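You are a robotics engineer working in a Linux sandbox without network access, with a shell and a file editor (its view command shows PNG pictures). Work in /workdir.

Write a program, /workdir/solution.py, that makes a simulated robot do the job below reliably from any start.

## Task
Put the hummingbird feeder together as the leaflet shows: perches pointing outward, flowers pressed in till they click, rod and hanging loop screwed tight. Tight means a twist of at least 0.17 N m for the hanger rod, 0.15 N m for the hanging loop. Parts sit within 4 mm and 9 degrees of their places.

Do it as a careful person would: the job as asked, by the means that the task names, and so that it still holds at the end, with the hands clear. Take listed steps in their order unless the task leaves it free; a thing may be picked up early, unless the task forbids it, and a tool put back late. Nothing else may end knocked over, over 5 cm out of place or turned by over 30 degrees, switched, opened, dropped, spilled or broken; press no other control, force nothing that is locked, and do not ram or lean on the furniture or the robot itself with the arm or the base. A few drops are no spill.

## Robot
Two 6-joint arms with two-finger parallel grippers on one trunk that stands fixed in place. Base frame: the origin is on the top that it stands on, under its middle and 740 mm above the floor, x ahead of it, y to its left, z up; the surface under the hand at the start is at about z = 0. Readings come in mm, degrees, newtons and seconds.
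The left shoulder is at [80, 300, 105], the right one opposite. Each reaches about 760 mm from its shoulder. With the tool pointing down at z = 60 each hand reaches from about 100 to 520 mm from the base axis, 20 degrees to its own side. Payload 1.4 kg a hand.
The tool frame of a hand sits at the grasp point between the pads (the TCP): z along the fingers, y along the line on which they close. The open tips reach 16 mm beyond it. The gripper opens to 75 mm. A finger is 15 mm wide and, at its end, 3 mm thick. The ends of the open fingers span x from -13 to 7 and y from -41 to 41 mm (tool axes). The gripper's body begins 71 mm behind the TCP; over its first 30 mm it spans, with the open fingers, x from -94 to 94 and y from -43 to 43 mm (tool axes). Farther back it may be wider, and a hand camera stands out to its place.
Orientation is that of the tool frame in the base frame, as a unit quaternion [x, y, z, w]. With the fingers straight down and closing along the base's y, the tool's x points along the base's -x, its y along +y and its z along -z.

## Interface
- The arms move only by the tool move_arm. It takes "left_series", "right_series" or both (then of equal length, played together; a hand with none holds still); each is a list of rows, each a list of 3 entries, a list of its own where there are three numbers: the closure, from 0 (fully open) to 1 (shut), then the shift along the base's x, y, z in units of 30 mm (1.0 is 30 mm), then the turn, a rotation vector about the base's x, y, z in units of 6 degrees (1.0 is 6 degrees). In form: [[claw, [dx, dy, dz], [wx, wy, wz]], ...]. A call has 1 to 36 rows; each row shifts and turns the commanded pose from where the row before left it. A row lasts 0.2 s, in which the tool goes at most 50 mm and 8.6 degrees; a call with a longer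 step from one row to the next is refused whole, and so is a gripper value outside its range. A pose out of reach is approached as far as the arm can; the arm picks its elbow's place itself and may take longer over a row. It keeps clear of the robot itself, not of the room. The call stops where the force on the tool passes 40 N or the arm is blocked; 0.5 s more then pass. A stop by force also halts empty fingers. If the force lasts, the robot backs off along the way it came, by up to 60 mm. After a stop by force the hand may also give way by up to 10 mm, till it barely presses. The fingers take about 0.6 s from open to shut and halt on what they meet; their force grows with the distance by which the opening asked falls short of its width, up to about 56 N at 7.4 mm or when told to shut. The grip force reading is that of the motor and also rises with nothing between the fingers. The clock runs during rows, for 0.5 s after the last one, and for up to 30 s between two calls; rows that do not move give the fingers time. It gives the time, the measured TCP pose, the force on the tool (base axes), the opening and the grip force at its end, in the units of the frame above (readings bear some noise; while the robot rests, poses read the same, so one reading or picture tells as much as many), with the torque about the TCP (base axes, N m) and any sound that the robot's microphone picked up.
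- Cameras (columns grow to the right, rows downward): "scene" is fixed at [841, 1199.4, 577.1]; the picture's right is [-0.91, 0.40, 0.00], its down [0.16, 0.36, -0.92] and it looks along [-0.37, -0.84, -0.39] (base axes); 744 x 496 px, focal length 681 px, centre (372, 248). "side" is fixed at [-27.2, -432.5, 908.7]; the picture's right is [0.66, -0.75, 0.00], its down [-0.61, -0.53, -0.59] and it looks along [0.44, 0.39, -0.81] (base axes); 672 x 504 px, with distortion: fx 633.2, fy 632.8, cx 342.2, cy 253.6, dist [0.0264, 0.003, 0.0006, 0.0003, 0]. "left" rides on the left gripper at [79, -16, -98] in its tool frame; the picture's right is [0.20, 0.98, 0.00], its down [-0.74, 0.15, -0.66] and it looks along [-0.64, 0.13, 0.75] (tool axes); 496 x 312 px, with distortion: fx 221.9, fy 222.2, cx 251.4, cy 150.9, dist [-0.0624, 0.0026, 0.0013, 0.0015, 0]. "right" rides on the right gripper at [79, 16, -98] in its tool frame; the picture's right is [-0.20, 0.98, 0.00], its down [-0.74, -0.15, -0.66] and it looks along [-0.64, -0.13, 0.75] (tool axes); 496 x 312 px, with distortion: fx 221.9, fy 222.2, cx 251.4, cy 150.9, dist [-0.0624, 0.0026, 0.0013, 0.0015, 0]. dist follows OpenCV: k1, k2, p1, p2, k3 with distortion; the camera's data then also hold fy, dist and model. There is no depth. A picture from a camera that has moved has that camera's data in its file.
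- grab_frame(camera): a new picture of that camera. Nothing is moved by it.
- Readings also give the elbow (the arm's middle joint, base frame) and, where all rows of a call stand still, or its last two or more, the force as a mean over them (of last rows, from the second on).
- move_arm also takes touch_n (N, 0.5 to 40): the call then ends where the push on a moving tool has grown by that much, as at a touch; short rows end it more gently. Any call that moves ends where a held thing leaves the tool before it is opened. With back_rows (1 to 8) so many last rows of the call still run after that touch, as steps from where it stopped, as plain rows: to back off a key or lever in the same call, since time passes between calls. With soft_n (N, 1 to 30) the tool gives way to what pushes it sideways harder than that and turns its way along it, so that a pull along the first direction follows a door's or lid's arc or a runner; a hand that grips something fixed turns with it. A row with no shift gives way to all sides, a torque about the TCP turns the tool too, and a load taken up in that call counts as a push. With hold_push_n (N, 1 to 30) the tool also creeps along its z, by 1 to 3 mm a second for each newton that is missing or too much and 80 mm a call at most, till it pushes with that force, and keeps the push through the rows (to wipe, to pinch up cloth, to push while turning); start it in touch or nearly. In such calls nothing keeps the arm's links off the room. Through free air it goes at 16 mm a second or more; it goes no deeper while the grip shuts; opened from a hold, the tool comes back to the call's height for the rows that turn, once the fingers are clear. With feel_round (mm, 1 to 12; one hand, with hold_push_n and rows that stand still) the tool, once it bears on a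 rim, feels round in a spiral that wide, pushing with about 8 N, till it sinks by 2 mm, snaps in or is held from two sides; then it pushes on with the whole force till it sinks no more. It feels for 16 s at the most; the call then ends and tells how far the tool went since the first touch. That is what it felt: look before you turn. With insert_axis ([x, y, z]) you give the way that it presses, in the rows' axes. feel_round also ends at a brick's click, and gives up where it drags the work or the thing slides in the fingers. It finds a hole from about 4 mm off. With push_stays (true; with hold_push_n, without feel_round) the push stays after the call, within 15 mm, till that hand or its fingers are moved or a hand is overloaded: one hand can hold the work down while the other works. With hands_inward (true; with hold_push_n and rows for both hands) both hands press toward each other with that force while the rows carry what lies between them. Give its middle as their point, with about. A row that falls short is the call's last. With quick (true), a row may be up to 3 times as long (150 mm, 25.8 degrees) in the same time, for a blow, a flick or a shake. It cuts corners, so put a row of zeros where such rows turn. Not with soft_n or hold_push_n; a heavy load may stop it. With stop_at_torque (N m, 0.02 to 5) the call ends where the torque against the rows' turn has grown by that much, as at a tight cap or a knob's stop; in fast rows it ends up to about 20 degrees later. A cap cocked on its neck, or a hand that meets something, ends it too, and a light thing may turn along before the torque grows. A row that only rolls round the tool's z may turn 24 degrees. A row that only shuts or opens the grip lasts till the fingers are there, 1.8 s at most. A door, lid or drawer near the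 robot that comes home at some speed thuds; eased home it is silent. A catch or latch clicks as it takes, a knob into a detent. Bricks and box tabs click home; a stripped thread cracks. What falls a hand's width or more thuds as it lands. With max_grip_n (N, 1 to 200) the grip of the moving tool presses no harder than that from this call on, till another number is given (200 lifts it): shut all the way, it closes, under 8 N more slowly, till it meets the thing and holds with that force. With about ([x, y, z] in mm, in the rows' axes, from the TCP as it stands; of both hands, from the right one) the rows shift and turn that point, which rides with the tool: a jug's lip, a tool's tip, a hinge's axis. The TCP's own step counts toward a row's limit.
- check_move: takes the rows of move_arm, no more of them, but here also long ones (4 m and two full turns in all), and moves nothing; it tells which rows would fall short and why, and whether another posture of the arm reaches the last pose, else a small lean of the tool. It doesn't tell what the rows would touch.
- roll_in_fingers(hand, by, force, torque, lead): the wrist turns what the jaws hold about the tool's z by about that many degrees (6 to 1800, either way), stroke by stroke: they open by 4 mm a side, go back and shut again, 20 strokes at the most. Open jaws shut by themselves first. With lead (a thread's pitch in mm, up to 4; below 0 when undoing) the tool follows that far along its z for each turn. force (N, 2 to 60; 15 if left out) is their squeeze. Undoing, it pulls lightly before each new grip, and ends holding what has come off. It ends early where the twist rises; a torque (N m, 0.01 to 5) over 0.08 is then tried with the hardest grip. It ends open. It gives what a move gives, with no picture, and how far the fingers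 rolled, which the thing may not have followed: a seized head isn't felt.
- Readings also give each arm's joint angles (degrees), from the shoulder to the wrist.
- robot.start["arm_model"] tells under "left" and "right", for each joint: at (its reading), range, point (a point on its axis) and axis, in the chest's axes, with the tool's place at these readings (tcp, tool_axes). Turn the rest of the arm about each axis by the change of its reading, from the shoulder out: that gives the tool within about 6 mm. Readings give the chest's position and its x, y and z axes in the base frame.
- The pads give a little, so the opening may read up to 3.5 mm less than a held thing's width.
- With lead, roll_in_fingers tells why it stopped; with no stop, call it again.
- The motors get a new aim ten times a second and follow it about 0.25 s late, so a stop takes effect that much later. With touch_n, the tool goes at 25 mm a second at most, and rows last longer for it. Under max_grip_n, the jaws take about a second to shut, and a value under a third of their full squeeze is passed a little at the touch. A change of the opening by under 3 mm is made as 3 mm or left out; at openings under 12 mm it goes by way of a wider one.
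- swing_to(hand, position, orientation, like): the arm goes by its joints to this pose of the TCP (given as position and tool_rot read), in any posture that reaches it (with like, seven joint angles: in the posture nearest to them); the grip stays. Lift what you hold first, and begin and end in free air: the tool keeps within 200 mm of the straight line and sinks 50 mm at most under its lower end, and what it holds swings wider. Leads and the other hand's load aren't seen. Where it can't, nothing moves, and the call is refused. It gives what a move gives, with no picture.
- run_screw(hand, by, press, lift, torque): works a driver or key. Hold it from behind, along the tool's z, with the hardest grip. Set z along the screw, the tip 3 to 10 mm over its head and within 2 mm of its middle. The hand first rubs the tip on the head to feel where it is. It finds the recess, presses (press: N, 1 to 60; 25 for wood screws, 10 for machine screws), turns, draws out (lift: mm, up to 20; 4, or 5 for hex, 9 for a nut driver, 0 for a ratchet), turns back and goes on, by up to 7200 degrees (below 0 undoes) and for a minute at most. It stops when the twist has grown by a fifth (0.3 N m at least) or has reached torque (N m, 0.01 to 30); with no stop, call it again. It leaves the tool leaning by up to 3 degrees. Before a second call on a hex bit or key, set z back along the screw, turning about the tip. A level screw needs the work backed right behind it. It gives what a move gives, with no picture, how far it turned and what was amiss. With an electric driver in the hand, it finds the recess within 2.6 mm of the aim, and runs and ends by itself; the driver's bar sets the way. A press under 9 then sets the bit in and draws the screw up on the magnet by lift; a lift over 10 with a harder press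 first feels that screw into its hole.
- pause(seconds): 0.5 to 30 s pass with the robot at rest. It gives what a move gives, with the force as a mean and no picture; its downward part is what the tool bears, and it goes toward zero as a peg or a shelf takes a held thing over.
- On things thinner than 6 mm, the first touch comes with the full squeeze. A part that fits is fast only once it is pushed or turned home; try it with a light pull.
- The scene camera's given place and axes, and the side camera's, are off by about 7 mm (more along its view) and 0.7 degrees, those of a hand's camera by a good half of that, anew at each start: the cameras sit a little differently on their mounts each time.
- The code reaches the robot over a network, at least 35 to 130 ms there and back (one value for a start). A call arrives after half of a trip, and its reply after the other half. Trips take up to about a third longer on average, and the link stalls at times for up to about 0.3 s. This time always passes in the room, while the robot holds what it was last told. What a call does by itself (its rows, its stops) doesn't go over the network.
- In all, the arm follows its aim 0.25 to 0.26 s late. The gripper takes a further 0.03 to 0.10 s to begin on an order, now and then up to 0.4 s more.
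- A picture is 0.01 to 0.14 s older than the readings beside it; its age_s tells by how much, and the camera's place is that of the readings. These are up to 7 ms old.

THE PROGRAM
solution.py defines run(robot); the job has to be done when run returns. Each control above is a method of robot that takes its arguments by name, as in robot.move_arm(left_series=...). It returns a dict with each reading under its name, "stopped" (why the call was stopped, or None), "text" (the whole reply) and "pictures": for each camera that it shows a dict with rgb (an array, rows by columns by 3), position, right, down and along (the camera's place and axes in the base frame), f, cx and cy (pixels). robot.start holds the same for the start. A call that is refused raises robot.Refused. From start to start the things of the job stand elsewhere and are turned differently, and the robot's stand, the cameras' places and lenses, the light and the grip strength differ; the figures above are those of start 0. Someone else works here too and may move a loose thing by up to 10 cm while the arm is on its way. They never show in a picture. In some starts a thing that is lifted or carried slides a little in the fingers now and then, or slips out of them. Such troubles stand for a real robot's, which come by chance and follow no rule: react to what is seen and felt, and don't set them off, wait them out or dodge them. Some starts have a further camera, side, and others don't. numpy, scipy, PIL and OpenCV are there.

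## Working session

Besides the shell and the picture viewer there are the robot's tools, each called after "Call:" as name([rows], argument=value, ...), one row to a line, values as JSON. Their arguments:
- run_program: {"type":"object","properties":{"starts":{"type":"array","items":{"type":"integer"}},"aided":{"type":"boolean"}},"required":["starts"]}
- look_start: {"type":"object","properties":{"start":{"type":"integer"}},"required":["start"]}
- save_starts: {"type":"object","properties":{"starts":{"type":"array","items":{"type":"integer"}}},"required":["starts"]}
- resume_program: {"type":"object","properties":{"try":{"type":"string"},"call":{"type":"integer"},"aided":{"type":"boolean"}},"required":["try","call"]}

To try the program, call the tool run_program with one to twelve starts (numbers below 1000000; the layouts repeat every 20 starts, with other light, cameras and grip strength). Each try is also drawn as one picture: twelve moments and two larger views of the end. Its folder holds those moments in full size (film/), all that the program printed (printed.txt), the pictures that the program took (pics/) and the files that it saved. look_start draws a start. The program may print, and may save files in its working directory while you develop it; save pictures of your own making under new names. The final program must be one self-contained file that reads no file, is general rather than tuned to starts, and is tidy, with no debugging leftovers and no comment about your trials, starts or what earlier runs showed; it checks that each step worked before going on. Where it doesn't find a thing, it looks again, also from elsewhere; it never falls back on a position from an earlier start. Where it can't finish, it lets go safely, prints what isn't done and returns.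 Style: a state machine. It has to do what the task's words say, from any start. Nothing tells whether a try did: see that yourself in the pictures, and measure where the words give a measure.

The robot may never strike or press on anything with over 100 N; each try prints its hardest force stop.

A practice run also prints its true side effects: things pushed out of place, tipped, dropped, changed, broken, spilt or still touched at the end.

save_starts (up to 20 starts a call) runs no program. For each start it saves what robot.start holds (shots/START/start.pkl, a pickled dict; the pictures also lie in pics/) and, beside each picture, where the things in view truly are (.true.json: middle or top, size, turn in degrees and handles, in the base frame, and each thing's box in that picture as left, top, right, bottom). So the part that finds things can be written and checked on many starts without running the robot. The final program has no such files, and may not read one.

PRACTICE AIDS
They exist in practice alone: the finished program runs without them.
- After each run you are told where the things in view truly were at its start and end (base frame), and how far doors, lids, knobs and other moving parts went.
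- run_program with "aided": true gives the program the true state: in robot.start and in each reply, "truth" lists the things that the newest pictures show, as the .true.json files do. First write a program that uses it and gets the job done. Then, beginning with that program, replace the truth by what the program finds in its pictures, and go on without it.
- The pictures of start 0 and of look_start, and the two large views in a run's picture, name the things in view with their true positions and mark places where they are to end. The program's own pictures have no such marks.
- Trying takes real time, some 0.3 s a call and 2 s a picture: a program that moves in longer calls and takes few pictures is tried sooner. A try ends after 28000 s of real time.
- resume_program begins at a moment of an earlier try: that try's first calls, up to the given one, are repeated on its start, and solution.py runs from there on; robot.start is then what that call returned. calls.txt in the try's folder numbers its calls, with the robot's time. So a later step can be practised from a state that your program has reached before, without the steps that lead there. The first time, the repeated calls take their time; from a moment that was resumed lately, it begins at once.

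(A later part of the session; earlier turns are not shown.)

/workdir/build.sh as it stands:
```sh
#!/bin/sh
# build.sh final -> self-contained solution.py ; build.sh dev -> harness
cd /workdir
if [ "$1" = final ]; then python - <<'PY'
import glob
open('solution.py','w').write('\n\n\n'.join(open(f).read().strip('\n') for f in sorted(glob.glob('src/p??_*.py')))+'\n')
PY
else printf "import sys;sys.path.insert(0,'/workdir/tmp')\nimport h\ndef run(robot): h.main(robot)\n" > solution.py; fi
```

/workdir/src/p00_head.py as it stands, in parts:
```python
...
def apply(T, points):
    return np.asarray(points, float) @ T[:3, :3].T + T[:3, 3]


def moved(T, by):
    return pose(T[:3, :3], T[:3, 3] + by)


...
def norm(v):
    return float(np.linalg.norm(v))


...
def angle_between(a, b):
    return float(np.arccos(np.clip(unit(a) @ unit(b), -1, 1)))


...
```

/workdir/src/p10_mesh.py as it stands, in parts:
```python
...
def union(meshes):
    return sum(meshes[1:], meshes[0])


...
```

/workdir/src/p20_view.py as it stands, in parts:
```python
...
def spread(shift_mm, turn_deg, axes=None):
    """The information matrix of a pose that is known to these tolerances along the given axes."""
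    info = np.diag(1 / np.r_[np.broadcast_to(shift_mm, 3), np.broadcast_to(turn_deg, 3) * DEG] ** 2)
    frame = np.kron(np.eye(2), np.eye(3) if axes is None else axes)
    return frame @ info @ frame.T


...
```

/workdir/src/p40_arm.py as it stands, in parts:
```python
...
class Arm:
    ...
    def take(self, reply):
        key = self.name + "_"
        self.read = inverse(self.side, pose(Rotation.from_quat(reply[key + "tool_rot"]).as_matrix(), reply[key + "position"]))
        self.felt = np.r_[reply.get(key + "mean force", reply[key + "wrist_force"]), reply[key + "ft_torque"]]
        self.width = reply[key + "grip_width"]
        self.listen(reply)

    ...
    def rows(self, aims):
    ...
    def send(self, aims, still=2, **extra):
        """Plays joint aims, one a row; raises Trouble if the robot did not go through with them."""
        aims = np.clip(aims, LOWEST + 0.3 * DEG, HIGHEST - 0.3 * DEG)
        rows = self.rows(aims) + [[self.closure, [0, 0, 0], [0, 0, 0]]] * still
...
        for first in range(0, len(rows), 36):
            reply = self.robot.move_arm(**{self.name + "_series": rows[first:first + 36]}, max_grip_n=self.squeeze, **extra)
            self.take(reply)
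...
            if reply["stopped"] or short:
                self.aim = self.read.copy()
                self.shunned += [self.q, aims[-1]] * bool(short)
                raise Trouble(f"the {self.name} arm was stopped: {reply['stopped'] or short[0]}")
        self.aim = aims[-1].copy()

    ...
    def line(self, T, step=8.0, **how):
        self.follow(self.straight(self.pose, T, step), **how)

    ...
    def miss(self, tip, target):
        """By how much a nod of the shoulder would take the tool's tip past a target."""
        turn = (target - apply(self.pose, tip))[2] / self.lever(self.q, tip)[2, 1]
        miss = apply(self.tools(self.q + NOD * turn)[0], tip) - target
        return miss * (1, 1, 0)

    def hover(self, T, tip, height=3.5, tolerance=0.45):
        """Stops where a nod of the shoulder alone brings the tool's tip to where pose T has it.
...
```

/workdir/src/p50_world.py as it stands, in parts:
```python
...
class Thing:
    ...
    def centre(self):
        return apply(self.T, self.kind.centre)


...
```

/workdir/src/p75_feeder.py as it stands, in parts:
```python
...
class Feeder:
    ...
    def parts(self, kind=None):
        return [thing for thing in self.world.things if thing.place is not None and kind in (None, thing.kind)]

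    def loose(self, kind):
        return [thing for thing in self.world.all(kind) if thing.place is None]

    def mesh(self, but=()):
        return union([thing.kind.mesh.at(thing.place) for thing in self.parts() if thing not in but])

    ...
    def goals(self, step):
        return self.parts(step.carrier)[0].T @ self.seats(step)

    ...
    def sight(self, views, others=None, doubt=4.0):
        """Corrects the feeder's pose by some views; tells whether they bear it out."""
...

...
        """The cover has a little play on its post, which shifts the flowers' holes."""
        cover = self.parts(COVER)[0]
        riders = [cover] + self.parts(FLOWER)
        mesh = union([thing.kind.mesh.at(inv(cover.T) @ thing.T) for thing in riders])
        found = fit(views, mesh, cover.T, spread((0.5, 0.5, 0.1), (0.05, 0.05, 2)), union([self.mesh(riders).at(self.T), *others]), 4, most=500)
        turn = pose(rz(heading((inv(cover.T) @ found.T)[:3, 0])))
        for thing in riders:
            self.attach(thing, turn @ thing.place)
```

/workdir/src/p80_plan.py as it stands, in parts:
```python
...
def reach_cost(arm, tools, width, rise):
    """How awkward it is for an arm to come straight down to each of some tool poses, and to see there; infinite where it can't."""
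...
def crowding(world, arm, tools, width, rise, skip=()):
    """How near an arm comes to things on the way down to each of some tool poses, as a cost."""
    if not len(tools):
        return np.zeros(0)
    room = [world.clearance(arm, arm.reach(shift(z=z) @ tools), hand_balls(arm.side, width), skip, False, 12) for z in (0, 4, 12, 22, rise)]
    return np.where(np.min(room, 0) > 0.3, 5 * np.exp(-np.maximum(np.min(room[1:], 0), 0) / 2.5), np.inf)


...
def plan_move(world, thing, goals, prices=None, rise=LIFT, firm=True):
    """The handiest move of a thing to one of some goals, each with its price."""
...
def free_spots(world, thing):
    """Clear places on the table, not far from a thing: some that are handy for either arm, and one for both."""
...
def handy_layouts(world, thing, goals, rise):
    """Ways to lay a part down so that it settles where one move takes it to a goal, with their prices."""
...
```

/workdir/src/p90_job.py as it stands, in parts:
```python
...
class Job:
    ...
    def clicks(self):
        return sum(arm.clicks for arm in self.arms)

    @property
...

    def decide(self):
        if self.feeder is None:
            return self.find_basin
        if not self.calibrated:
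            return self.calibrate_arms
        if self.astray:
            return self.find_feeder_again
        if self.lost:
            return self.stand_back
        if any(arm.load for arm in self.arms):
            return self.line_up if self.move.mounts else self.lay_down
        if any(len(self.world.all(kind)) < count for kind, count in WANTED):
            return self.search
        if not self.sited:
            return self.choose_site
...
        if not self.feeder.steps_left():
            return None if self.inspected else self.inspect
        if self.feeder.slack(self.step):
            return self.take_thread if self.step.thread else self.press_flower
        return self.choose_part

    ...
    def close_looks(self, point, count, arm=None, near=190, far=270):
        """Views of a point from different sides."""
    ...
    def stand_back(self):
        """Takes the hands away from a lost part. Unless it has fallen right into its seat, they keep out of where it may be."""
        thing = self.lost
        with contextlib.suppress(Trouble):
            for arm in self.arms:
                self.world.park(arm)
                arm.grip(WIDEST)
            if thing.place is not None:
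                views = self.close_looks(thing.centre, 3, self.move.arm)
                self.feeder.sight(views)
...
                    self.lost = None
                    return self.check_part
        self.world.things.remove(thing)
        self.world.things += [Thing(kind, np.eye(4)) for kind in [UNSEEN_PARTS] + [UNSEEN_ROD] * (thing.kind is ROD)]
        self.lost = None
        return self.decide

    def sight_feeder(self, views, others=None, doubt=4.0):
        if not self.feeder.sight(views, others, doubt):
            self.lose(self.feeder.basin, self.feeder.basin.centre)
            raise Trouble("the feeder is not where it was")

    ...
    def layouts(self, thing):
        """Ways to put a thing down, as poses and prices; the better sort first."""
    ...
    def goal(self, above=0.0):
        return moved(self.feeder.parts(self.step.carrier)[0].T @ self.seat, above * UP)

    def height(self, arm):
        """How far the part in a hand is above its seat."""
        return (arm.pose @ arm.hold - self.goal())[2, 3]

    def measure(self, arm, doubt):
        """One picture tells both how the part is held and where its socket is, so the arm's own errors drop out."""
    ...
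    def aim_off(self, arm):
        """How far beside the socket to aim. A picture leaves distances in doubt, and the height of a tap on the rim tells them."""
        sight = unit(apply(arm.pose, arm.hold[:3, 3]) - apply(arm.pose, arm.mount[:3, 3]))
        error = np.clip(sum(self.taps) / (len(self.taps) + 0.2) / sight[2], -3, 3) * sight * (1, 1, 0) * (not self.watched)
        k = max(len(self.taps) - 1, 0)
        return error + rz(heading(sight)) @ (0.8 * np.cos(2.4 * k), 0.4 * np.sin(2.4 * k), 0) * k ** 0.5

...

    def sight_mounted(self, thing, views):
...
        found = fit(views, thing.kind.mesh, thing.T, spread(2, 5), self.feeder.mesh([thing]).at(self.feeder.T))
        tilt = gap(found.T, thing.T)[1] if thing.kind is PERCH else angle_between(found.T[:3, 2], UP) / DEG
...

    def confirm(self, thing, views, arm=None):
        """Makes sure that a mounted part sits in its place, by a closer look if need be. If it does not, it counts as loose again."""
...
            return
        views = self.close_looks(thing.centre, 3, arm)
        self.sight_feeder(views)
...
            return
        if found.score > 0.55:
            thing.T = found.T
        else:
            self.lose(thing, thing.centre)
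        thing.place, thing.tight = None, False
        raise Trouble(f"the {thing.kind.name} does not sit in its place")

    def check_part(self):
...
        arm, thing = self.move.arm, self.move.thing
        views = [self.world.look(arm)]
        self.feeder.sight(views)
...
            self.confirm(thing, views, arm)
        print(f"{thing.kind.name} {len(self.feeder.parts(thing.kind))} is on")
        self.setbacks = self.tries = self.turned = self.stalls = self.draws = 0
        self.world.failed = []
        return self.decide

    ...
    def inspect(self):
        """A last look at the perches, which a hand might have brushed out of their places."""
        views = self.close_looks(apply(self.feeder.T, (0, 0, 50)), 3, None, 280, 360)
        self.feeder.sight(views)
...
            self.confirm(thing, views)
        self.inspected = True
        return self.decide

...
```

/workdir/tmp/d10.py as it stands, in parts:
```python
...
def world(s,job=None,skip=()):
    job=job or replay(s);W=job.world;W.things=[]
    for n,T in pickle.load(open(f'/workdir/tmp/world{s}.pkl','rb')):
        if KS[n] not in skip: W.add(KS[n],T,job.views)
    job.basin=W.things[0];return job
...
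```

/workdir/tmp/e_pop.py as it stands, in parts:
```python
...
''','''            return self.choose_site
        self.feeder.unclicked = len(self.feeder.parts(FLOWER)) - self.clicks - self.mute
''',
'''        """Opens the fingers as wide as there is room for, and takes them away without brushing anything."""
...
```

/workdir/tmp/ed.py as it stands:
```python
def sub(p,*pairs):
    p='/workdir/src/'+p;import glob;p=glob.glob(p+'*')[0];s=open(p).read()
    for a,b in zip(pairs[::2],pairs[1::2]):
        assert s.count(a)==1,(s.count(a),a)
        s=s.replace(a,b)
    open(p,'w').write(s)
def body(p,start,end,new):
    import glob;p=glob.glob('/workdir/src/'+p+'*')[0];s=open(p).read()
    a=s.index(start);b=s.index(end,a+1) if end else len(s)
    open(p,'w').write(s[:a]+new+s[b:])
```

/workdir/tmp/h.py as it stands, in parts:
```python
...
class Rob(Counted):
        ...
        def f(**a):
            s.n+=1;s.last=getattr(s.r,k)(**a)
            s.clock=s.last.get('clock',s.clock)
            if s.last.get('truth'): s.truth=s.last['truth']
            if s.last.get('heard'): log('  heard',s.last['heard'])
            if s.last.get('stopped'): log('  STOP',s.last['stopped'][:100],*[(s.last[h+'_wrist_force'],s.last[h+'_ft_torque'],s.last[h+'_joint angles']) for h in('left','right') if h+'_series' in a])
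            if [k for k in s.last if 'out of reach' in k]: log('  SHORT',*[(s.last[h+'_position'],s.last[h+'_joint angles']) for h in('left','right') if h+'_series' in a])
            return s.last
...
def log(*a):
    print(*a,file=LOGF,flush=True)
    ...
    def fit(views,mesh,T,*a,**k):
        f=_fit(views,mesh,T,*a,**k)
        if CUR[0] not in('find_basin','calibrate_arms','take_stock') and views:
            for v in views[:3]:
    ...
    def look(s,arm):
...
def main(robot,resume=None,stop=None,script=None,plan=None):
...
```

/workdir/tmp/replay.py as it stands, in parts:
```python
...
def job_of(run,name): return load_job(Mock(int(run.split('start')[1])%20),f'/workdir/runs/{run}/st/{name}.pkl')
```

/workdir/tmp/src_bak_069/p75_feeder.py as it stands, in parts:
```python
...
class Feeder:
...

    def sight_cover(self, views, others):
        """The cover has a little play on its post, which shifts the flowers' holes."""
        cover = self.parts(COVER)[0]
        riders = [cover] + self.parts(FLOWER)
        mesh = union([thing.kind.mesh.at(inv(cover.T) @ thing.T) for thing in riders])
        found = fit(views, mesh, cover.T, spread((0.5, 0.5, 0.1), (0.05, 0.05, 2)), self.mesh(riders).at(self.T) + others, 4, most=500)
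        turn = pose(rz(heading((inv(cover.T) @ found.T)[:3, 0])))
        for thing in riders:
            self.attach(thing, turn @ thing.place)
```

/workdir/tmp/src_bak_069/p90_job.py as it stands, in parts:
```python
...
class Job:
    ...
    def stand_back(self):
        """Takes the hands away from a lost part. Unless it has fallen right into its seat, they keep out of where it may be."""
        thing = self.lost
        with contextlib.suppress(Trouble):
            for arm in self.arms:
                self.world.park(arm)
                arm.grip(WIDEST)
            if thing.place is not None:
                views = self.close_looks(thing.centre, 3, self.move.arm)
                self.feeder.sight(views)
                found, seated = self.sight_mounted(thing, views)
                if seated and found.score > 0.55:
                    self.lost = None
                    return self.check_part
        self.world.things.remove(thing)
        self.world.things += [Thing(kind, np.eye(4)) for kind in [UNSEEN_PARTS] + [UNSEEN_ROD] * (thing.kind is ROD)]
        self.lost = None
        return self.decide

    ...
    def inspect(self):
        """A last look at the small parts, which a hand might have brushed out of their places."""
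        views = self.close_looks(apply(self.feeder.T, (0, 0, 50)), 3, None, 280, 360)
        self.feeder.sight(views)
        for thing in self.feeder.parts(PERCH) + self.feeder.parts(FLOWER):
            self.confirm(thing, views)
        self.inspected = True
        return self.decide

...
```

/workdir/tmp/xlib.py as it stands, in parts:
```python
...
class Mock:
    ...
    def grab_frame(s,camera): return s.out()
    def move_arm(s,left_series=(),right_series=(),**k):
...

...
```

```bash
cd /workdir/tmp && cat > e1.py <<'E'
from ed import *
sub('p40',
'''        for first in range(0, len(rows), 36):
            reply = self.robot.move_arm(**{self.name + "_series": rows[first:first + 36]}, max_grip_n=self.squeeze, **extra)
            self.take(reply)
            short = [k for k in reply if "out of reach" in k]
''','''        moves = not np.allclose(aims, self.aim)
        for first in range(0, len(rows), 36):
            reply = self.robot.move_arm(**{self.name + "_series": rows[first:first + 36]}, max_grip_n=self.squeeze, **extra)
            self.take(reply)
            short = [k for k in reply if moves and "out of reach" in k]
''')
sub('p75',
'''    def sight_cover(self, views, others):
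        """The cover has a little play on its post, which shifts the flowers' holes."""''',
'''    def sight_cover(self, views, *others):
        """The cover has a little play on its post, which shifts the flowers' holes."""''',
'''self.mesh(riders).at(self.T) + others, 4, most=500)''','''union([self.mesh(riders).at(self.T), *others]), 4, most=500)''')
sub('p90',
'''                found, seated = self.sight_mounted(thing, views)
                if seated and found.score > 0.55:
''','''                found, off = self.sight_mounted(thing, views)
                if off < 1 and found.score > 0.55:
''',
'''        self.feeder.unclicked = len(self.feeder.parts(FLOWER)) - self.clicks - self.mute
''','''        self.feeder.unclicked = self.unclicked - self.mute
''',
'''        return sum(arm.clicks for arm in self.arms)
''','''        return sum(arm.clicks for arm in self.arms)

    @property
    def unclicked(self):
        return len(self.feeder.parts(FLOWER)) - self.clicks
''',
'''        for thing in self.feeder.parts(PERCH) + self.feeder.parts(FLOWER):
''','''        for thing in self.feeder.parts(PERCH):
''',
'''A last look at the small parts, which''','''A last look at the perches, which''')
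body('p90','    def sight_mounted(','        if found.score > 0.55:\n            thing.T = found.T',
'''    def sight_mounted(self, thing, views):
        """Fits a mounted part afresh; gives the fit, and how far that is off its place as a share of what is allowed."""
        found = fit(views, thing.kind.mesh, thing.T, spread(2, 5), self.feeder.mesh([thing]).at(self.feeder.T))
        tilt = gap(found.T, thing.T)[1] if thing.kind is PERCH else angle_between(found.T[:3, 2], UP) / DEG
        return found, max(norm(apply(found.T, thing.kind.centre) - thing.centre) / 3.5, tilt / 8)

    def confirm(self, thing, views, arm=None):
        """Makes sure that a mounted part sits in its place, by a closer look if need be. If it does not, it counts as loose again."""
        found, off = self.sight_mounted(thing, views)
        if off < 1 and found.score > 0.55:
            return
        views = self.close_looks(thing.centre, 3, arm)
        self.sight_feeder(views)
        found, off = self.sight_mounted(thing, views)
        if off < 1.5 and found.score > 0.35:
            return
''')
sub('p90',
'''    def check_part(self):
        arm, thing = self.move.arm, self.move.thing
        views = [self.world.look(arm)]
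        self.feeder.sight(views)
        self.confirm(thing, views, arm)
''','''    def check_part(self):
        """A flower that has clicked is in its place; anything else has to be seen there."""
        arm, thing = self.move.arm, self.move.thing
        views = [self.world.look(arm)]
        self.feeder.sight(views)
        if thing.kind is FLOWER:
            self.feeder.sight_cover(views)
        if thing.kind is not FLOWER or self.unclicked > 0:
            self.confirm(thing, views, arm)
''')
E
python e1.py && sed -i "s/if CUR\[0\] in('enter','push_home') and arm.load else/if CUR[0] in('enter','push_home') and arm.load and arm.load.place is None else/" h.py && grep -n "def hgt" -A1 h.py
cat > x_rod.py <<'E'
import h
from h import *
def tr(robot):
    T=robot.grab_frame(camera='scene')['truth']
    return [(t['name'].split()[-1],t['centre'],t['yaw'],t['tilt']) for t in T if any(k in t['name'] for k in('rod','basin','cover'))]
def script(job,robot):
    # the same calls as in the try, then the nod as it was
    arm,step=job.move.arm,job.step
    arm.hover(moved(job.goal(step.touch),job.aim_off(arm))@inv(arm.hold),arm.hold[:3,3],step.lead+4)
    job.measure(arm,1.5)
    try: arm.nod(arm.hold[:3,3],job.goal(step.touch-7)[2,3])
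    except Trouble as e: log('T',e,arm.reply['text'])
    log(tr(robot))
E
cat > ../solution.py <<'E'
import sys;sys.path.insert(0,'/workdir/tmp')
import h,x_rod
def run(robot): h.main(robot,resume=('069_start325',422,'enter'),script=x_rod.script)
E
python -c "import h"
```

```text
69:    def hgt(arm):
70-        return ' h %.1f'%job.height(arm) if CUR[0] in('enter','push_home') and arm.load and arm.load.place is None else ''
```

Call:
resume_program(try="069_start325", call=422, aided=true)

```text
start 325: the program ran to its end; ended at 884 s after 9 calls; force stops 0; side effects: hb rod is still touched; picture: runs/070_start325/film.png
truly, at the start (base frame, mm): feeder basin middle [413.0, 41.0, 34.0], turned -87.0 degrees; feeder cover middle [196.0, -75.0, 10.0], turned 156.0 degrees; bird perch middle [173.0, 216.0, 6.0], turned -86.0 degrees; bird perch middle [487.0, 278.0, 6.0], turned 153.0 degrees; bird perch middle [255.0, 100.0, 6.0], turned 28.0 degrees; bird perch middle [304.0, 228.0, 15.0], turned 17.0 degrees; ant moat middle [429.0, -136.0, 10.0], turned -144.0 degrees; feeding flower middle [231.0, 169.0, 11.0], turned 93.0 degrees; feeding flower middle [434.0, 438.0, 11.0], turned 146.0 degrees; feeding flower middle [278.0, 337.0, 11.0], turned 141.0 degrees; feeding flower middle [275.0, 401.0, 11.0], turned 22.0 degrees; hanger rod middle [470.0, -210.0, 66.0], turned -90.0 degrees; hanging loop middle [402.0, -362.0, 8.0], turned 140.0 degrees; leaflet middle [668.0, 95.0, 133.0], turned -95.0 degrees
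truly, at the end (base frame, mm): feeder basin middle [328.0, 10.0, 34.0], turned -102.0 degrees; feeder cover middle [328.0, 10.0, 44.0], turned 167.0 degrees; bird perch middle [308.0, -88.0, 24.0], turned -102.0 degrees; bird perch middle [230.0, 30.0, 24.0], turned 168.0 degrees; bird perch middle [426.0, -10.0, 24.0], turned -12.0 degrees; bird perch middle [348.0, 108.0, 24.0], turned 78.0 degrees; ant moat middle [429.0, -136.0, 10.0], turned -144.0 degrees; feeding flower middle [317.0, -38.0, 40.0], turned 74.0 degrees; feeding flower middle [377.0, -1.0, 40.0], turned 116.0 degrees; feeding flower middle [279.0, 22.0, 40.0], turned 132.0 degrees; feeding flower middle [339.0, 59.0, 40.0], turned 17.0 degrees; hanger rod middle [329.0, 11.0, 114.0], turned -63.0 degrees; hanging loop middle [402.0, -362.0, 8.0], turned 140.0 degrees; leaflet middle [668.0, 95.0, 133.0], turned -95.0 degrees
```

```bash
cd /workdir; cat runs/070_start325/log.txt | cut -c1-300; tail -12 runs/070_start325/calls.txt; sed -n '/^enter call 422/,+6p' runs/069_start325/log.txt | cut -c1-200
```

```text
   hover miss [ 0.3 -0.2] n 428 
    fit asm v[429] s 0.79 seen 962 d [ 0.2  0.4 -0.2  0.1  0.   0. ]
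    fit rod v[429] s 0.92 seen 242 d [ 0.2  0.  -0.1 -0.1  0.1  1.4]
   rel [ 0.1 -0.5 11.3] [ 0.1 -0.2  0.9] miss [ 0.1 -0.6]
   nod to 60.5 at 60.7 F [-1.  -1.  -1.2] 
[('basin', [328.0, 10.0, 34.0], -102.0, 0), ('cover', [328.0, 10.0, 44.0], 167.0, 0), ('rod', [329.0, 11.0, 114.0], -63.0, 1)]
end call 431 t 884 cpu 2 wall 657 mem 246
420 864.9 s grab_frame
421 869.4 s move_arm
422 869.4 s grab_frame
423 871.6 s move_arm
424 873.7 s move_arm
425 875.9 s move_arm
426 878.0 s move_arm
427 880.2 s move_arm
428 882.3 s move_arm
429 882.4 s grab_frame
430 884.2 s move_arm
431 884.3 s grab_frame
enter call 422 t 869
   hover miss [0.  0.1] n 424  h 10.9
    fit asm v[425] s 0.82 seen 965 d [ 0.2  0.6 -0.2  0.1 -0.  -0.1]
    fit rod v[425] s 0.92 seen 240 d [ 0.  -0.   0.1 -0.1  0.1  0.6]
   rel [-0.1 -0.3 11.1] [0.2 0.  0.5] miss [-0.2 -0.5]
  heard thud
  STOP stopped in row 5 (right hand): the force on the tool passed its limit at 99 N (the readings are from ([0.2, 1.0, 0.0], [0.0, -0.03, -0.02], [51.1, 18.6, 0.0, 73.5, 64.1, 95.6, 18.6])
```

```bash
cd /workdir/tmp && cat > x_rod.py <<'E'
import h
from h import *
def tr(robot):
    T=robot.grab_frame(camera='scene')['truth']
    return [(t['name'].split()[-1],t['centre'],t['yaw'],t['tilt']) for t in T if any(k in t['name'] for k in('rod','basin'))]
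def script(job,robot):
    arm,step=job.move.arm,job.step;R=np.random.default_rng(1);tip=lambda:arm.hold[:3,3]
    for k in range(70):
        off=np.r_[R.normal(0,.7,2),0];depth=(7,9,11)[k%3]
        try:
            arm.hover(moved(job.goal(step.touch),off)@inv(arm.hold),tip(),4,1.0)
            if k%10==0: job.measure(arm,1.5)
            m=arm.miss(tip(),job.goal(step.touch)[:3,3])
            arm.nod(tip(),job.goal(step.touch-depth)[2,3])
            log('X',k,'depth',depth,'miss',m[:2].round(1),'h %.1f'%job.height(arm),'F',arm.felt.round(2))
            arm.line(moved(arm.pose,16*UP),4)
            if job.height(arm)<9: log('X stuck',tr(robot));break
        except Trouble as e:
            log('X T',k,depth,off,e,arm.reply['text'],tr(robot));break
    log('X',tr(robot))
E
```

```text
(no output)
```

Call:
resume_program(try="069_start325", call=422, aided=true)

```text
start 325: the program ran to its end; ended at 1427 s after 287 calls; force stops 0; side effects: hb rod is still touched; picture: runs/071_start325/film.png
truly, at the start (base frame, mm): feeder basin middle [413.0, 41.0, 34.0], turned -87.0 degrees; feeder cover middle [196.0, -75.0, 10.0], turned 156.0 degrees; bird perch middle [173.0, 216.0, 6.0], turned -86.0 degrees; bird perch middle [487.0, 278.0, 6.0], turned 153.0 degrees; bird perch middle [255.0, 100.0, 6.0], turned 28.0 degrees; bird perch middle [304.0, 228.0, 15.0], turned 17.0 degrees; ant moat middle [429.0, -136.0, 10.0], turned -144.0 degrees; feeding flower middle [231.0, 169.0, 11.0], turned 93.0 degrees; feeding flower middle [434.0, 438.0, 11.0], turned 146.0 degrees; feeding flower middle [278.0, 337.0, 11.0], turned 141.0 degrees; feeding flower middle [275.0, 401.0, 11.0], turned 22.0 degrees; hanger rod middle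 [470.0, -210.0, 66.0], turned -90.0 degrees; hanging loop middle [402.0, -362.0, 8.0], turned 140.0 degrees; leaflet middle [668.0, 95.0, 133.0], turned -95.0 degrees
truly, at the end (base frame, mm): feeder basin middle [328.0, 10.0, 34.0], turned -102.0 degrees; feeder cover middle [328.0, 10.0, 44.0], turned 170.0 degrees; bird perch middle [308.0, -88.0, 24.0], turned -102.0 degrees; bird perch middle [230.0, 30.0, 24.0], turned 168.0 degrees; bird perch middle [426.0, -10.0, 24.0], turned -12.0 degrees; bird perch middle [348.0, 108.0, 24.0], turned 78.0 degrees; ant moat middle [429.0, -136.0, 10.0], turned -144.0 degrees; feeding flower middle [319.0, -39.0, 40.0], turned 77.0 degrees; feeding flower middle [377.0, 1.0, 40.0], turned 119.0 degrees; feeding flower middle [279.0, 19.0, 40.0], turned 134.0 degrees; feeding flower middle [337.0, 59.0, 40.0], turned 20.0 degrees; hanger rod middle [338.0, 19.0, 139.0], turned -68.0 degrees; hanging loop middle [402.0, -362.0, 8.0], turned 140.0 degrees; leaflet middle [668.0, 95.0, 133.0], turned -95.0 degrees
```

```bash
cd /workdir; grep "^X\|heard\|STOP\|Error" runs/071_start325/log.txt | cut -c1-900
```

```text
X 0 depth 7 miss [-0.6 -0.4] h 0.5 F [-0.8  -1.93 -0.7   0.2   0.02  0.02]
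X 1 depth 9 miss [ 0.6 -0.2] h 7.8 F [-1.99 -2.67  2.84 -0.06  0.15 -0.02]
X 2 depth 11 miss [-0.  -0.3] h 7.8 F [-1.58 -2.04  2.99 -0.1   0.03  0.  ]
X 3 depth 7 miss [-0.1  0. ] h 8.0 F [-0.8  -0.97  3.34 -0.08  0.06  0.  ]
X 4 depth 9 miss [ 0.1 -0.3] h 7.5 F [-2.29 -3.06  2.36 -0.04  0.05  0.02]
X 5 depth 11 miss [-0.5 -0.1] h 7.4 F [-1.18 -2.04  2.89 -0.09  0.07  0.01]
X 6 depth 7 miss [ 0.1 -0.3] h 7.7 F [-2.31 -2.96  1.32 -0.06  0.01  0.  ]
X 7 depth 9 miss [0. 0.] h 7.5 F [-2.53 -2.53  1.5  -0.04  0.04 -0.03]
X 8 depth 11 miss [ 0.7 -0.9] h 7.5 F [-1.58 -2.37  3.1  -0.07  0.07  0.02]
X 9 depth 7 miss [ 0.1 -0.7] h 7.6 F [-0.79 -1.27  3.1  -0.06  0.08  0.  ]
X 10 depth 9 miss [4.3 2.3] h 6.5 F [-1.4  -2.21  2.1  -0.06  0.07 -0.06]
X 11 depth 11 miss [1.2 0.6] h -0.3 F [-0.75 -1.35 -0.42  0.27 -0.07 -0.01]
X 12 depth 7 miss [-2.2 -2. ] h 2.0 F [-0.47 -0.86 -0.74 -0.01  0.06  0.01]
X 13 depth 9 miss [-0.5 -0.4] h 6.4 F [-2.89 -3.32  1.57 -0.02  0.05  0.01]
X 14 depth 11 miss [ 1.1 -0.1] h 6.3 F [-2.54 -2.93  2.71 -0.03  0.11  0.01]
X 15 depth 7 miss [ 2.1 -1.6] h 6.7 F [-2.65 -3.36  1.2  -0.04  0.02  0.02]
X 16 depth 9 miss [0.1 0.9] h 6.4 F [-2.51 -3.14  1.55 -0.01  0.08 -0.01]
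X 17 depth 11 miss [ 0.9 -0.5] h 6.4 F [-2.03 -3.43  2.1  -0.04  0.1   0.02]
X 18 depth 7 miss [ 0.2 -1.3] h 6.7 F [-0.34 -0.83  2.57 -0.06  0.08 -0.01]
X 19 depth 9 miss [ 0.7 -0.4] h 6.4 F [-1.81 -2.36  2.11 -0.05  0.07 -0.04]
X 20 depth 11 miss [1.8 0.7] h -1.0 F [-1.14 -2.75 -0.85  0.15  0.14  0.01]
X 21 depth 7 miss [ 0.1 -1.5] h 2.7 F [-0.89 -1.02 -0.74 -0.02  0.03  0.02]
X 22 depth 9 miss [ 0.7 -0.2] h 5.8 F [-1.47 -1.55  2.   -0.04  0.08 -0.01]
X 23 depth 11 miss [ 0.5 -0.8] h -1.1 F [-1.77 -2.38  0.08  0.06 -0.01  0.02]
X 24 depth 7 miss [-0.2  0.1] h 6.4 F [-2.15 -2.41  0.52 -0.06  0.01 -0.01]
X 25 depth 9 miss [ 0.8 -1.1] h 6.3 F [-2.69 -3.2   1.41 -0.05  0.05  0.03]
X 26 depth 11 miss [ 1.1 -0.7] h 6.2 F [-2.22 -2.97  2.66 -0.07  0.05 -0.01]
X 27 depth 7 miss [ 0.2 -0.9] h 6.3 F [-2.12 -2.46  1.02 -0.03  0.05  0.03]
X 28 depth 9 miss [0.4 0.5] h 6.3 F [-2.11 -3.08  1.32 -0.08  0.05  0.03]
X 29 depth 11 miss [-0.3  0.5] h 6.1 F [-2.19 -3.49  1.83 -0.06  0.08  0.  ]
X 30 depth 7 miss [2.1 1.5] h 6.7 F [-2.46 -3.4   0.52 -0.04  0.06  0.  ]
X 31 depth 9 miss [-0.8 -1.4] h 6.3 F [-2.47 -3.2   0.58 -0.02  0.06  0.03]
X 32 depth 11 miss [ 1.  -0.9] h -1.3 F [-2.54 -4.22 -1.17  0.21 -0.02 -0.01]
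X 33 depth 7 miss [0.1 0.2] h 6.5 F [-1.68 -2.27  1.54 -0.03  0.05  0.  ]
X 34 depth 9 miss [-1.4  0.1] h 6.3 F [-1.78 -2.88  0.65 -0.02  0.04  0.  ]
X 35 depth 11 miss [ 1.1 -0.9] h 6.0 F [-2.36 -3.65  1.09 -0.03  0.04  0.  ]
X 36 depth 7 miss [-0.1  0.5] h 6.4 F [-0.48 -1.04  2.05 -0.04  0.09 -0.02]
X 37 depth 9 miss [ 0.3 -0.2] h 6.4 F [-0.6  -1.1   2.89 -0.04  0.06  0.  ]
X 38 depth 11 miss [-0.2 -0.8] h 5.8 F [-2.28 -3.47  1.64 -0.03  0.05  0.01]
X 39 depth 7 miss [-0.3 -0. ] h 6.0 F [-1.82 -2.8   0.13 -0.01  0.05  0.02]
X 40 depth 9 miss [2.5 0.9] h 8.0 F [-1.92 -3.14  2.45 -0.04  0.03  0.05]
X 41 depth 11 miss [-0.9 -1.1] h 7.6 F [-2.46 -3.69  2.59  0.    0.    0.04]
X 42 depth 7 miss [-0.1  0.3] h 2.5 F [-1.11 -1.57 -1.21  0.01  0.01  0.  ]
X 43 depth 9 miss [-0.2  0.3] h 0.6 F [-2.05 -4.63 -1.81  0.25  0.03  0.  ]
X 44 depth 11 miss [0.4 0.4] h 7.8 F [-2.38 -3.21  1.88  0.01  0.02 -0.03]
X 45 depth 7 miss [-0.  -0.7] h 7.9 F [-1.73 -2.81  1.08 -0.02  0.03  0.  ]
X 46 depth 9 miss [0.6 0.2] h 8.0 F [-1.71 -2.48  1.82 -0.03  0.02  0.01]
X 47 depth 11 miss [-0.2 -2. ] h 7.8 F [-2.21 -3.34  2.02 -0.02  0.06  0.  ]
X 48 depth 7 miss [0.6 0.6] h 7.9 F [-2.48 -3.39  0.31  0.01  0.03  0.02]
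X 49 depth 9 miss [-1.  -0.6] h 7.7 F [-1.47 -1.48  3.1  -0.03  0.06  0.02]
X 50 depth 11 miss [3.3 2.5] h 7.7 F [-2.61 -3.64  1.71 -0.01  0.03  0.02]
X 51 depth 7 miss [-0.5  0.5] h 3.1 F [-1.23 -1.03 -1.   -0.03 -0.02  0.01]
X 52 depth 9 miss [0.8 0.2] h 0.8 F [-0.76 -1.74 -0.81  0.13  0.02 -0.01]
X 53 depth 11 miss [-1.5 -1.6] h 0.5 F [-0.96 -2.1   0.74  0.08  0.04  0.  ]
X 54 depth 7 miss [1.1 0.3] h 8.0 F [-2.12 -2.58  0.69 -0.02  0.03 -0.04]
X 55 depth 9 miss [-0.2  0.6] h 7.9 F [-2.82 -3.2   1.01  0.    0.    0.01]
X 56 depth 11 miss [-0.8  1. ] h 7.9 F [-2.29 -2.88  2.82 -0.04  0.04  0.  ]
X 57 depth 7 miss [0.4 0.4] h 8.0 F [-2.69 -3.5   0.43  0.01  0.    0.  ]
X 58 depth 9 miss [-0.4  1. ] h 8.0 F [-2.37 -2.86  1.72 -0.01  0.03 -0.03]
X 59 depth 11 miss [-1.2 -0.3] h 7.6 F [-2.62 -3.39  1.8  -0.03  0.02  0.02]
X 60 depth 7 miss [4.4 1.6] h 7.4 F [-2.69 -3.38  0.43  0.02  0.    0.  ]
X 61 depth 9 miss [-1.5  0.4] h 7.2 F [-2.8  -3.3   0.84  0.01 -0.02  0.  ]
X 62 depth 11 miss [1.3 0.2] h -0.3 F [-1.51 -2.07  0.68  0.06  0.02 -0.03]
X 63 depth 7 miss [-0.8 -0.1] h 7.3 F [-2.91 -3.81  0.    0.    0.01  0.01]
X 64 depth 9 miss [-0.3 -0.4] h 7.2 F [-2.49 -3.38  1.09 -0.01  0.01  0.01]
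X 65 depth 11 miss [-0.2  0.2] h 6.9 F [-2.46 -3.32  1.83  0.01  0.01  0.01]
X 66 depth 7 miss [-0.8 -0.2] h 7.2 F [-2.4  -3.61  0.01 -0.01  0.01  0.02]
X 67 depth 9 miss [ 0.7 -0.8] h 6.9 F [-2.73 -3.05  0.3   0.01 -0.01  0.02]
X 68 depth 11 miss [ 0.4 -0.5] h 6.8 F [-2.26 -3.43  1.68  0.   -0.01 -0.01]
X 69 depth 7 miss [ 0.3 -1.2] h 7.0 F [-2.52 -3.44 -0.06  0.01  0.03 -0.03]
X [('basin', [328.0, 10.0, 34.0], -102.0, 0), ('rod', [338.0, 19.0, 139.0], -68.0, 4)]
```

```bash
cd /workdir/tmp && cat > t3.py <<'E'
from replay import *
job=job_of('069_start325','1462_choose_part');W=job.world;f=job.feeder;step=job.step
th=f.loose(PERCH)[0];print(step.kind.name,th.centre,[t.centre.round() for t in f.parts(PERCH)],f.T[:3,3])
G=f.goals(step);print([g[:3,3].round() for g in G])
for arm in job.arms:
    for grip in FIRM_GRIPS[PERCH]:
        ends=(G[:,None]@grip.tools).reshape(-1,4,4);c=reach_cost(arm,ends,grip.width+8,step.rise);ok=c<np.inf
        cr=crowding(W,arm,ends[ok],grip.width+8,step.rise,[th]) if ok.any() else []
        print(arm.name,grip.width,ok.sum(),np.isfinite(cr).sum(),np.min(c[ok]+cr) if ok.any() else None)
print(free_spots(W,th))
p,pr=handy_layouts(W,th,G,step.rise);print(len(p),pr.min() if len(p) else None)
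for L in job.layouts(th):
    m=plan_move(W,th,*L,firm=False);print(m.cost,m.goal[:3,3] if m.goal is not None else None)
E
python t3.py; sed -n '/^inspect/,+45p' ../runs/069_start325/log.txt | cut -c1-150
```

```text
perch [143.19  50.13   5.5 ] [array([247.,  46.,  24.]), array([282., -92.,  24.]), array([385.,  80.,  25.])] [333.44  -5.53   0.1 ]
[array([407., -50.,   9.])]
left 13.3 6 0 inf
left 41.4 5 0 inf
right 13.3 19 0 inf
right 41.4 8 0 inf
[[152. -20.]
 [144.  72.]
 [160. -44.]
 [144.  48.]
 [148.  -4.]]
0 None
inf None
22.717294823584204 [133.28  65.4    3.22]
inspect call 1118 t 2340
    fit asm v[1120, 1122, 1124] s 0.68 seen 5174 d [ 1.   1.2 -1.3  0.2 -0.  -0.3]
    fit perch v[1120, 1122, 1124] s 0.03 seen 249 d [-2.4 -1.4 -0.6  2.3 -1.8 -4. ]
    fit asm v[1126, 1129, 1131] s 0.57 seen 4006 d [-0.3  0.5  1.2  0.2 -0.1  0. ]
    fit asm v[1126, 1129, 1131] s 0.58 seen 3987 d [-0.1 -0.6  0.9 -0.2 -0.1  0. ]
    fit perch v[1126, 1129, 1131] s 0.02 seen 550 d [-0.7  2.8 -0.  -0.7 -1.3  4.6]
  TROUBLE the perch does not sit in its place
recover call 1131 t 2368
   press -0.0 F [-1.   1.1 -1.5] 
   press -0.0 F [1.1 0.5 0.2] 
stand_back call 1135 t 2373
   grip 75 -> 75.0 g 0.0
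   grip 75 -> 75.0 g 0.1
search call 1138 t 2381
take_stock call 1144 t 2397
  stock [('perch', 3)] leads [array([376.,   0.])]
search call 1144 t 2397
take_stock call 1151 t 2418
  stock [('perch', 3)] leads [array([ 108., -184.])]
search call 1151 t 2418
take_stock call 1179 t 2491
  stock [] leads []
  cpu 5
choose_part call 1179 t 2491
  plan perch [ 195. -492.   15.] [ 0. -0. -1.] right lay w 8 cost 47.7 tilts 30 79 to [137.  33.  41.]
approach call 1179 t 2491
   grip 75 -> 75.0 g 0.1
    fit perch v[1183] s 0.99 seen 211 d [ 0.2  0.5 -0.  -1.  -1.8 -0. ]
grasp call 1183 t 2510
   grip 20 -> 20.4 g 0.0
   line err [0.1 1.  0.1] F [-0.5  0.1  1.1] 
    fit perch v[1186, 1183] s 0.97 seen 347 d [-0.9  0.5  0.5 -2.6 -3.   0.3]
   line err [-0.4  1.1  0.7] F [-0.   0.4  1.2] 
   grip 0 -> 7.2 g 47.7
   line err [-0.   0.6  0.7] F [-0.3 -0.4 -1.7] 
    fit perch v[1190] s 1.00 seen 192 d [-0.2 -0.1  2.1 -2.   0.8  0.4]
lay_down call 1190 t 2520
    fit perch v[1193] s 0.99 seen 188 d [ 0.2  1.7 -0.2 -0.  -0.1 -0.2]
   line err [-0.   0.1  1.2] F [-0.4  0.2  1.5] 
   nod to 0.0 at 1.4 F [-0.5 -0.3  1.4] 
   grip 32 -> 32.1 g 0.1
  truth [149.0, 45.0, 15.0] -115.0 175 mine [143.8  48.1  28.5] 
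stand_back call 1197 t 2542
   grip 75 -> 75.0 g 0.0
   grip 75 -> 74.7 g 0.0
search call 1201 t 2555
```

```bash
cd /workdir && ./build.sh dev && rm -rf tmp/src_bak_072 && cp -r src tmp/src_bak_072 && cat solution.py && df -h /workdir | tail -1 && du -sh runs && cat tmp/brief.py
```

```text
import sys;sys.path.insert(0,'/workdir/tmp')
import h
def run(robot): h.main(robot)
/dev/vda        252G   22G   60G  27% /
20G	runs
import sys,re
# compact story of a log
for d in sys.argv[1:]:
    print('==',d);line='';hov=0
    for l in open(f'/workdir/runs/{d}/log.txt'):
        w=l.split()
        if not w: continue
        if w[0]=='plan':
            print(line);m=re.search(r'(left|right) (mount|lay) w ([\d.]+) cost ([\d.inf]+) tilts (\d+) (\d+)',l);line='%s %s %s %s w%s c%s t%s/%s:'%(call,w[1],m[1][0],m[2],m[3],m[4],m[5],m[6])
        elif l[0]!=' ' and len(w)>2 and w[1]=='call':
            call=w[2];st=w[0]
            if st in('search','line_up','find_feeder_again','recover','inspect'): line+=' '+{'search':'S','line_up':'L','find_feeder_again':'FF','recover':'R','inspect':'I'}[st]
            if st=='screw': line+='s'
            if st=='take_thread': line+=' T'
            if st=='end': line+=' '+l.strip()
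        elif w[0]=='cross' and st=='line_up': line+='W'
        elif w[0]=='press' and st=='press_flower' and w[1]!='0': line+=' P%s'%w[1]
        elif w[0]=='hover': line+='h'
        elif w[0]=='nod' and st=='enter': line+='[%s]'%w[-1]
        elif w[0]=='stir': line+='~%s'%w[-1]
        elif w[0]=='press' and st=='push_home' and w[1]!='0': line+=' p%s=%s'%(w[1],w[-1])
        elif w[0]=='heard': line+=' <%s>'%' '.join(w[1:])
        elif w[0]=='TROUBLE': line+=' !!(%s @%s)'%(' '.join(w[1:])[:90],call)
        elif w[0]=='truth' and st=='tighten': line+=' {%s}'%l[l.find('rod-basin'):].strip()
        elif w[0]=='swing' and st=='tighten': line+=' %s:%s'%(w[4],w[w.index('Mz')+1])
        elif w[0]=='STOP' and st in('screw','tighten'): line+='|'
        elif w[0]=='LETGO': line+=' '+l.strip()
        elif w[0]=='Traceback': line+=' TRACEBACK'
    print(line)
```

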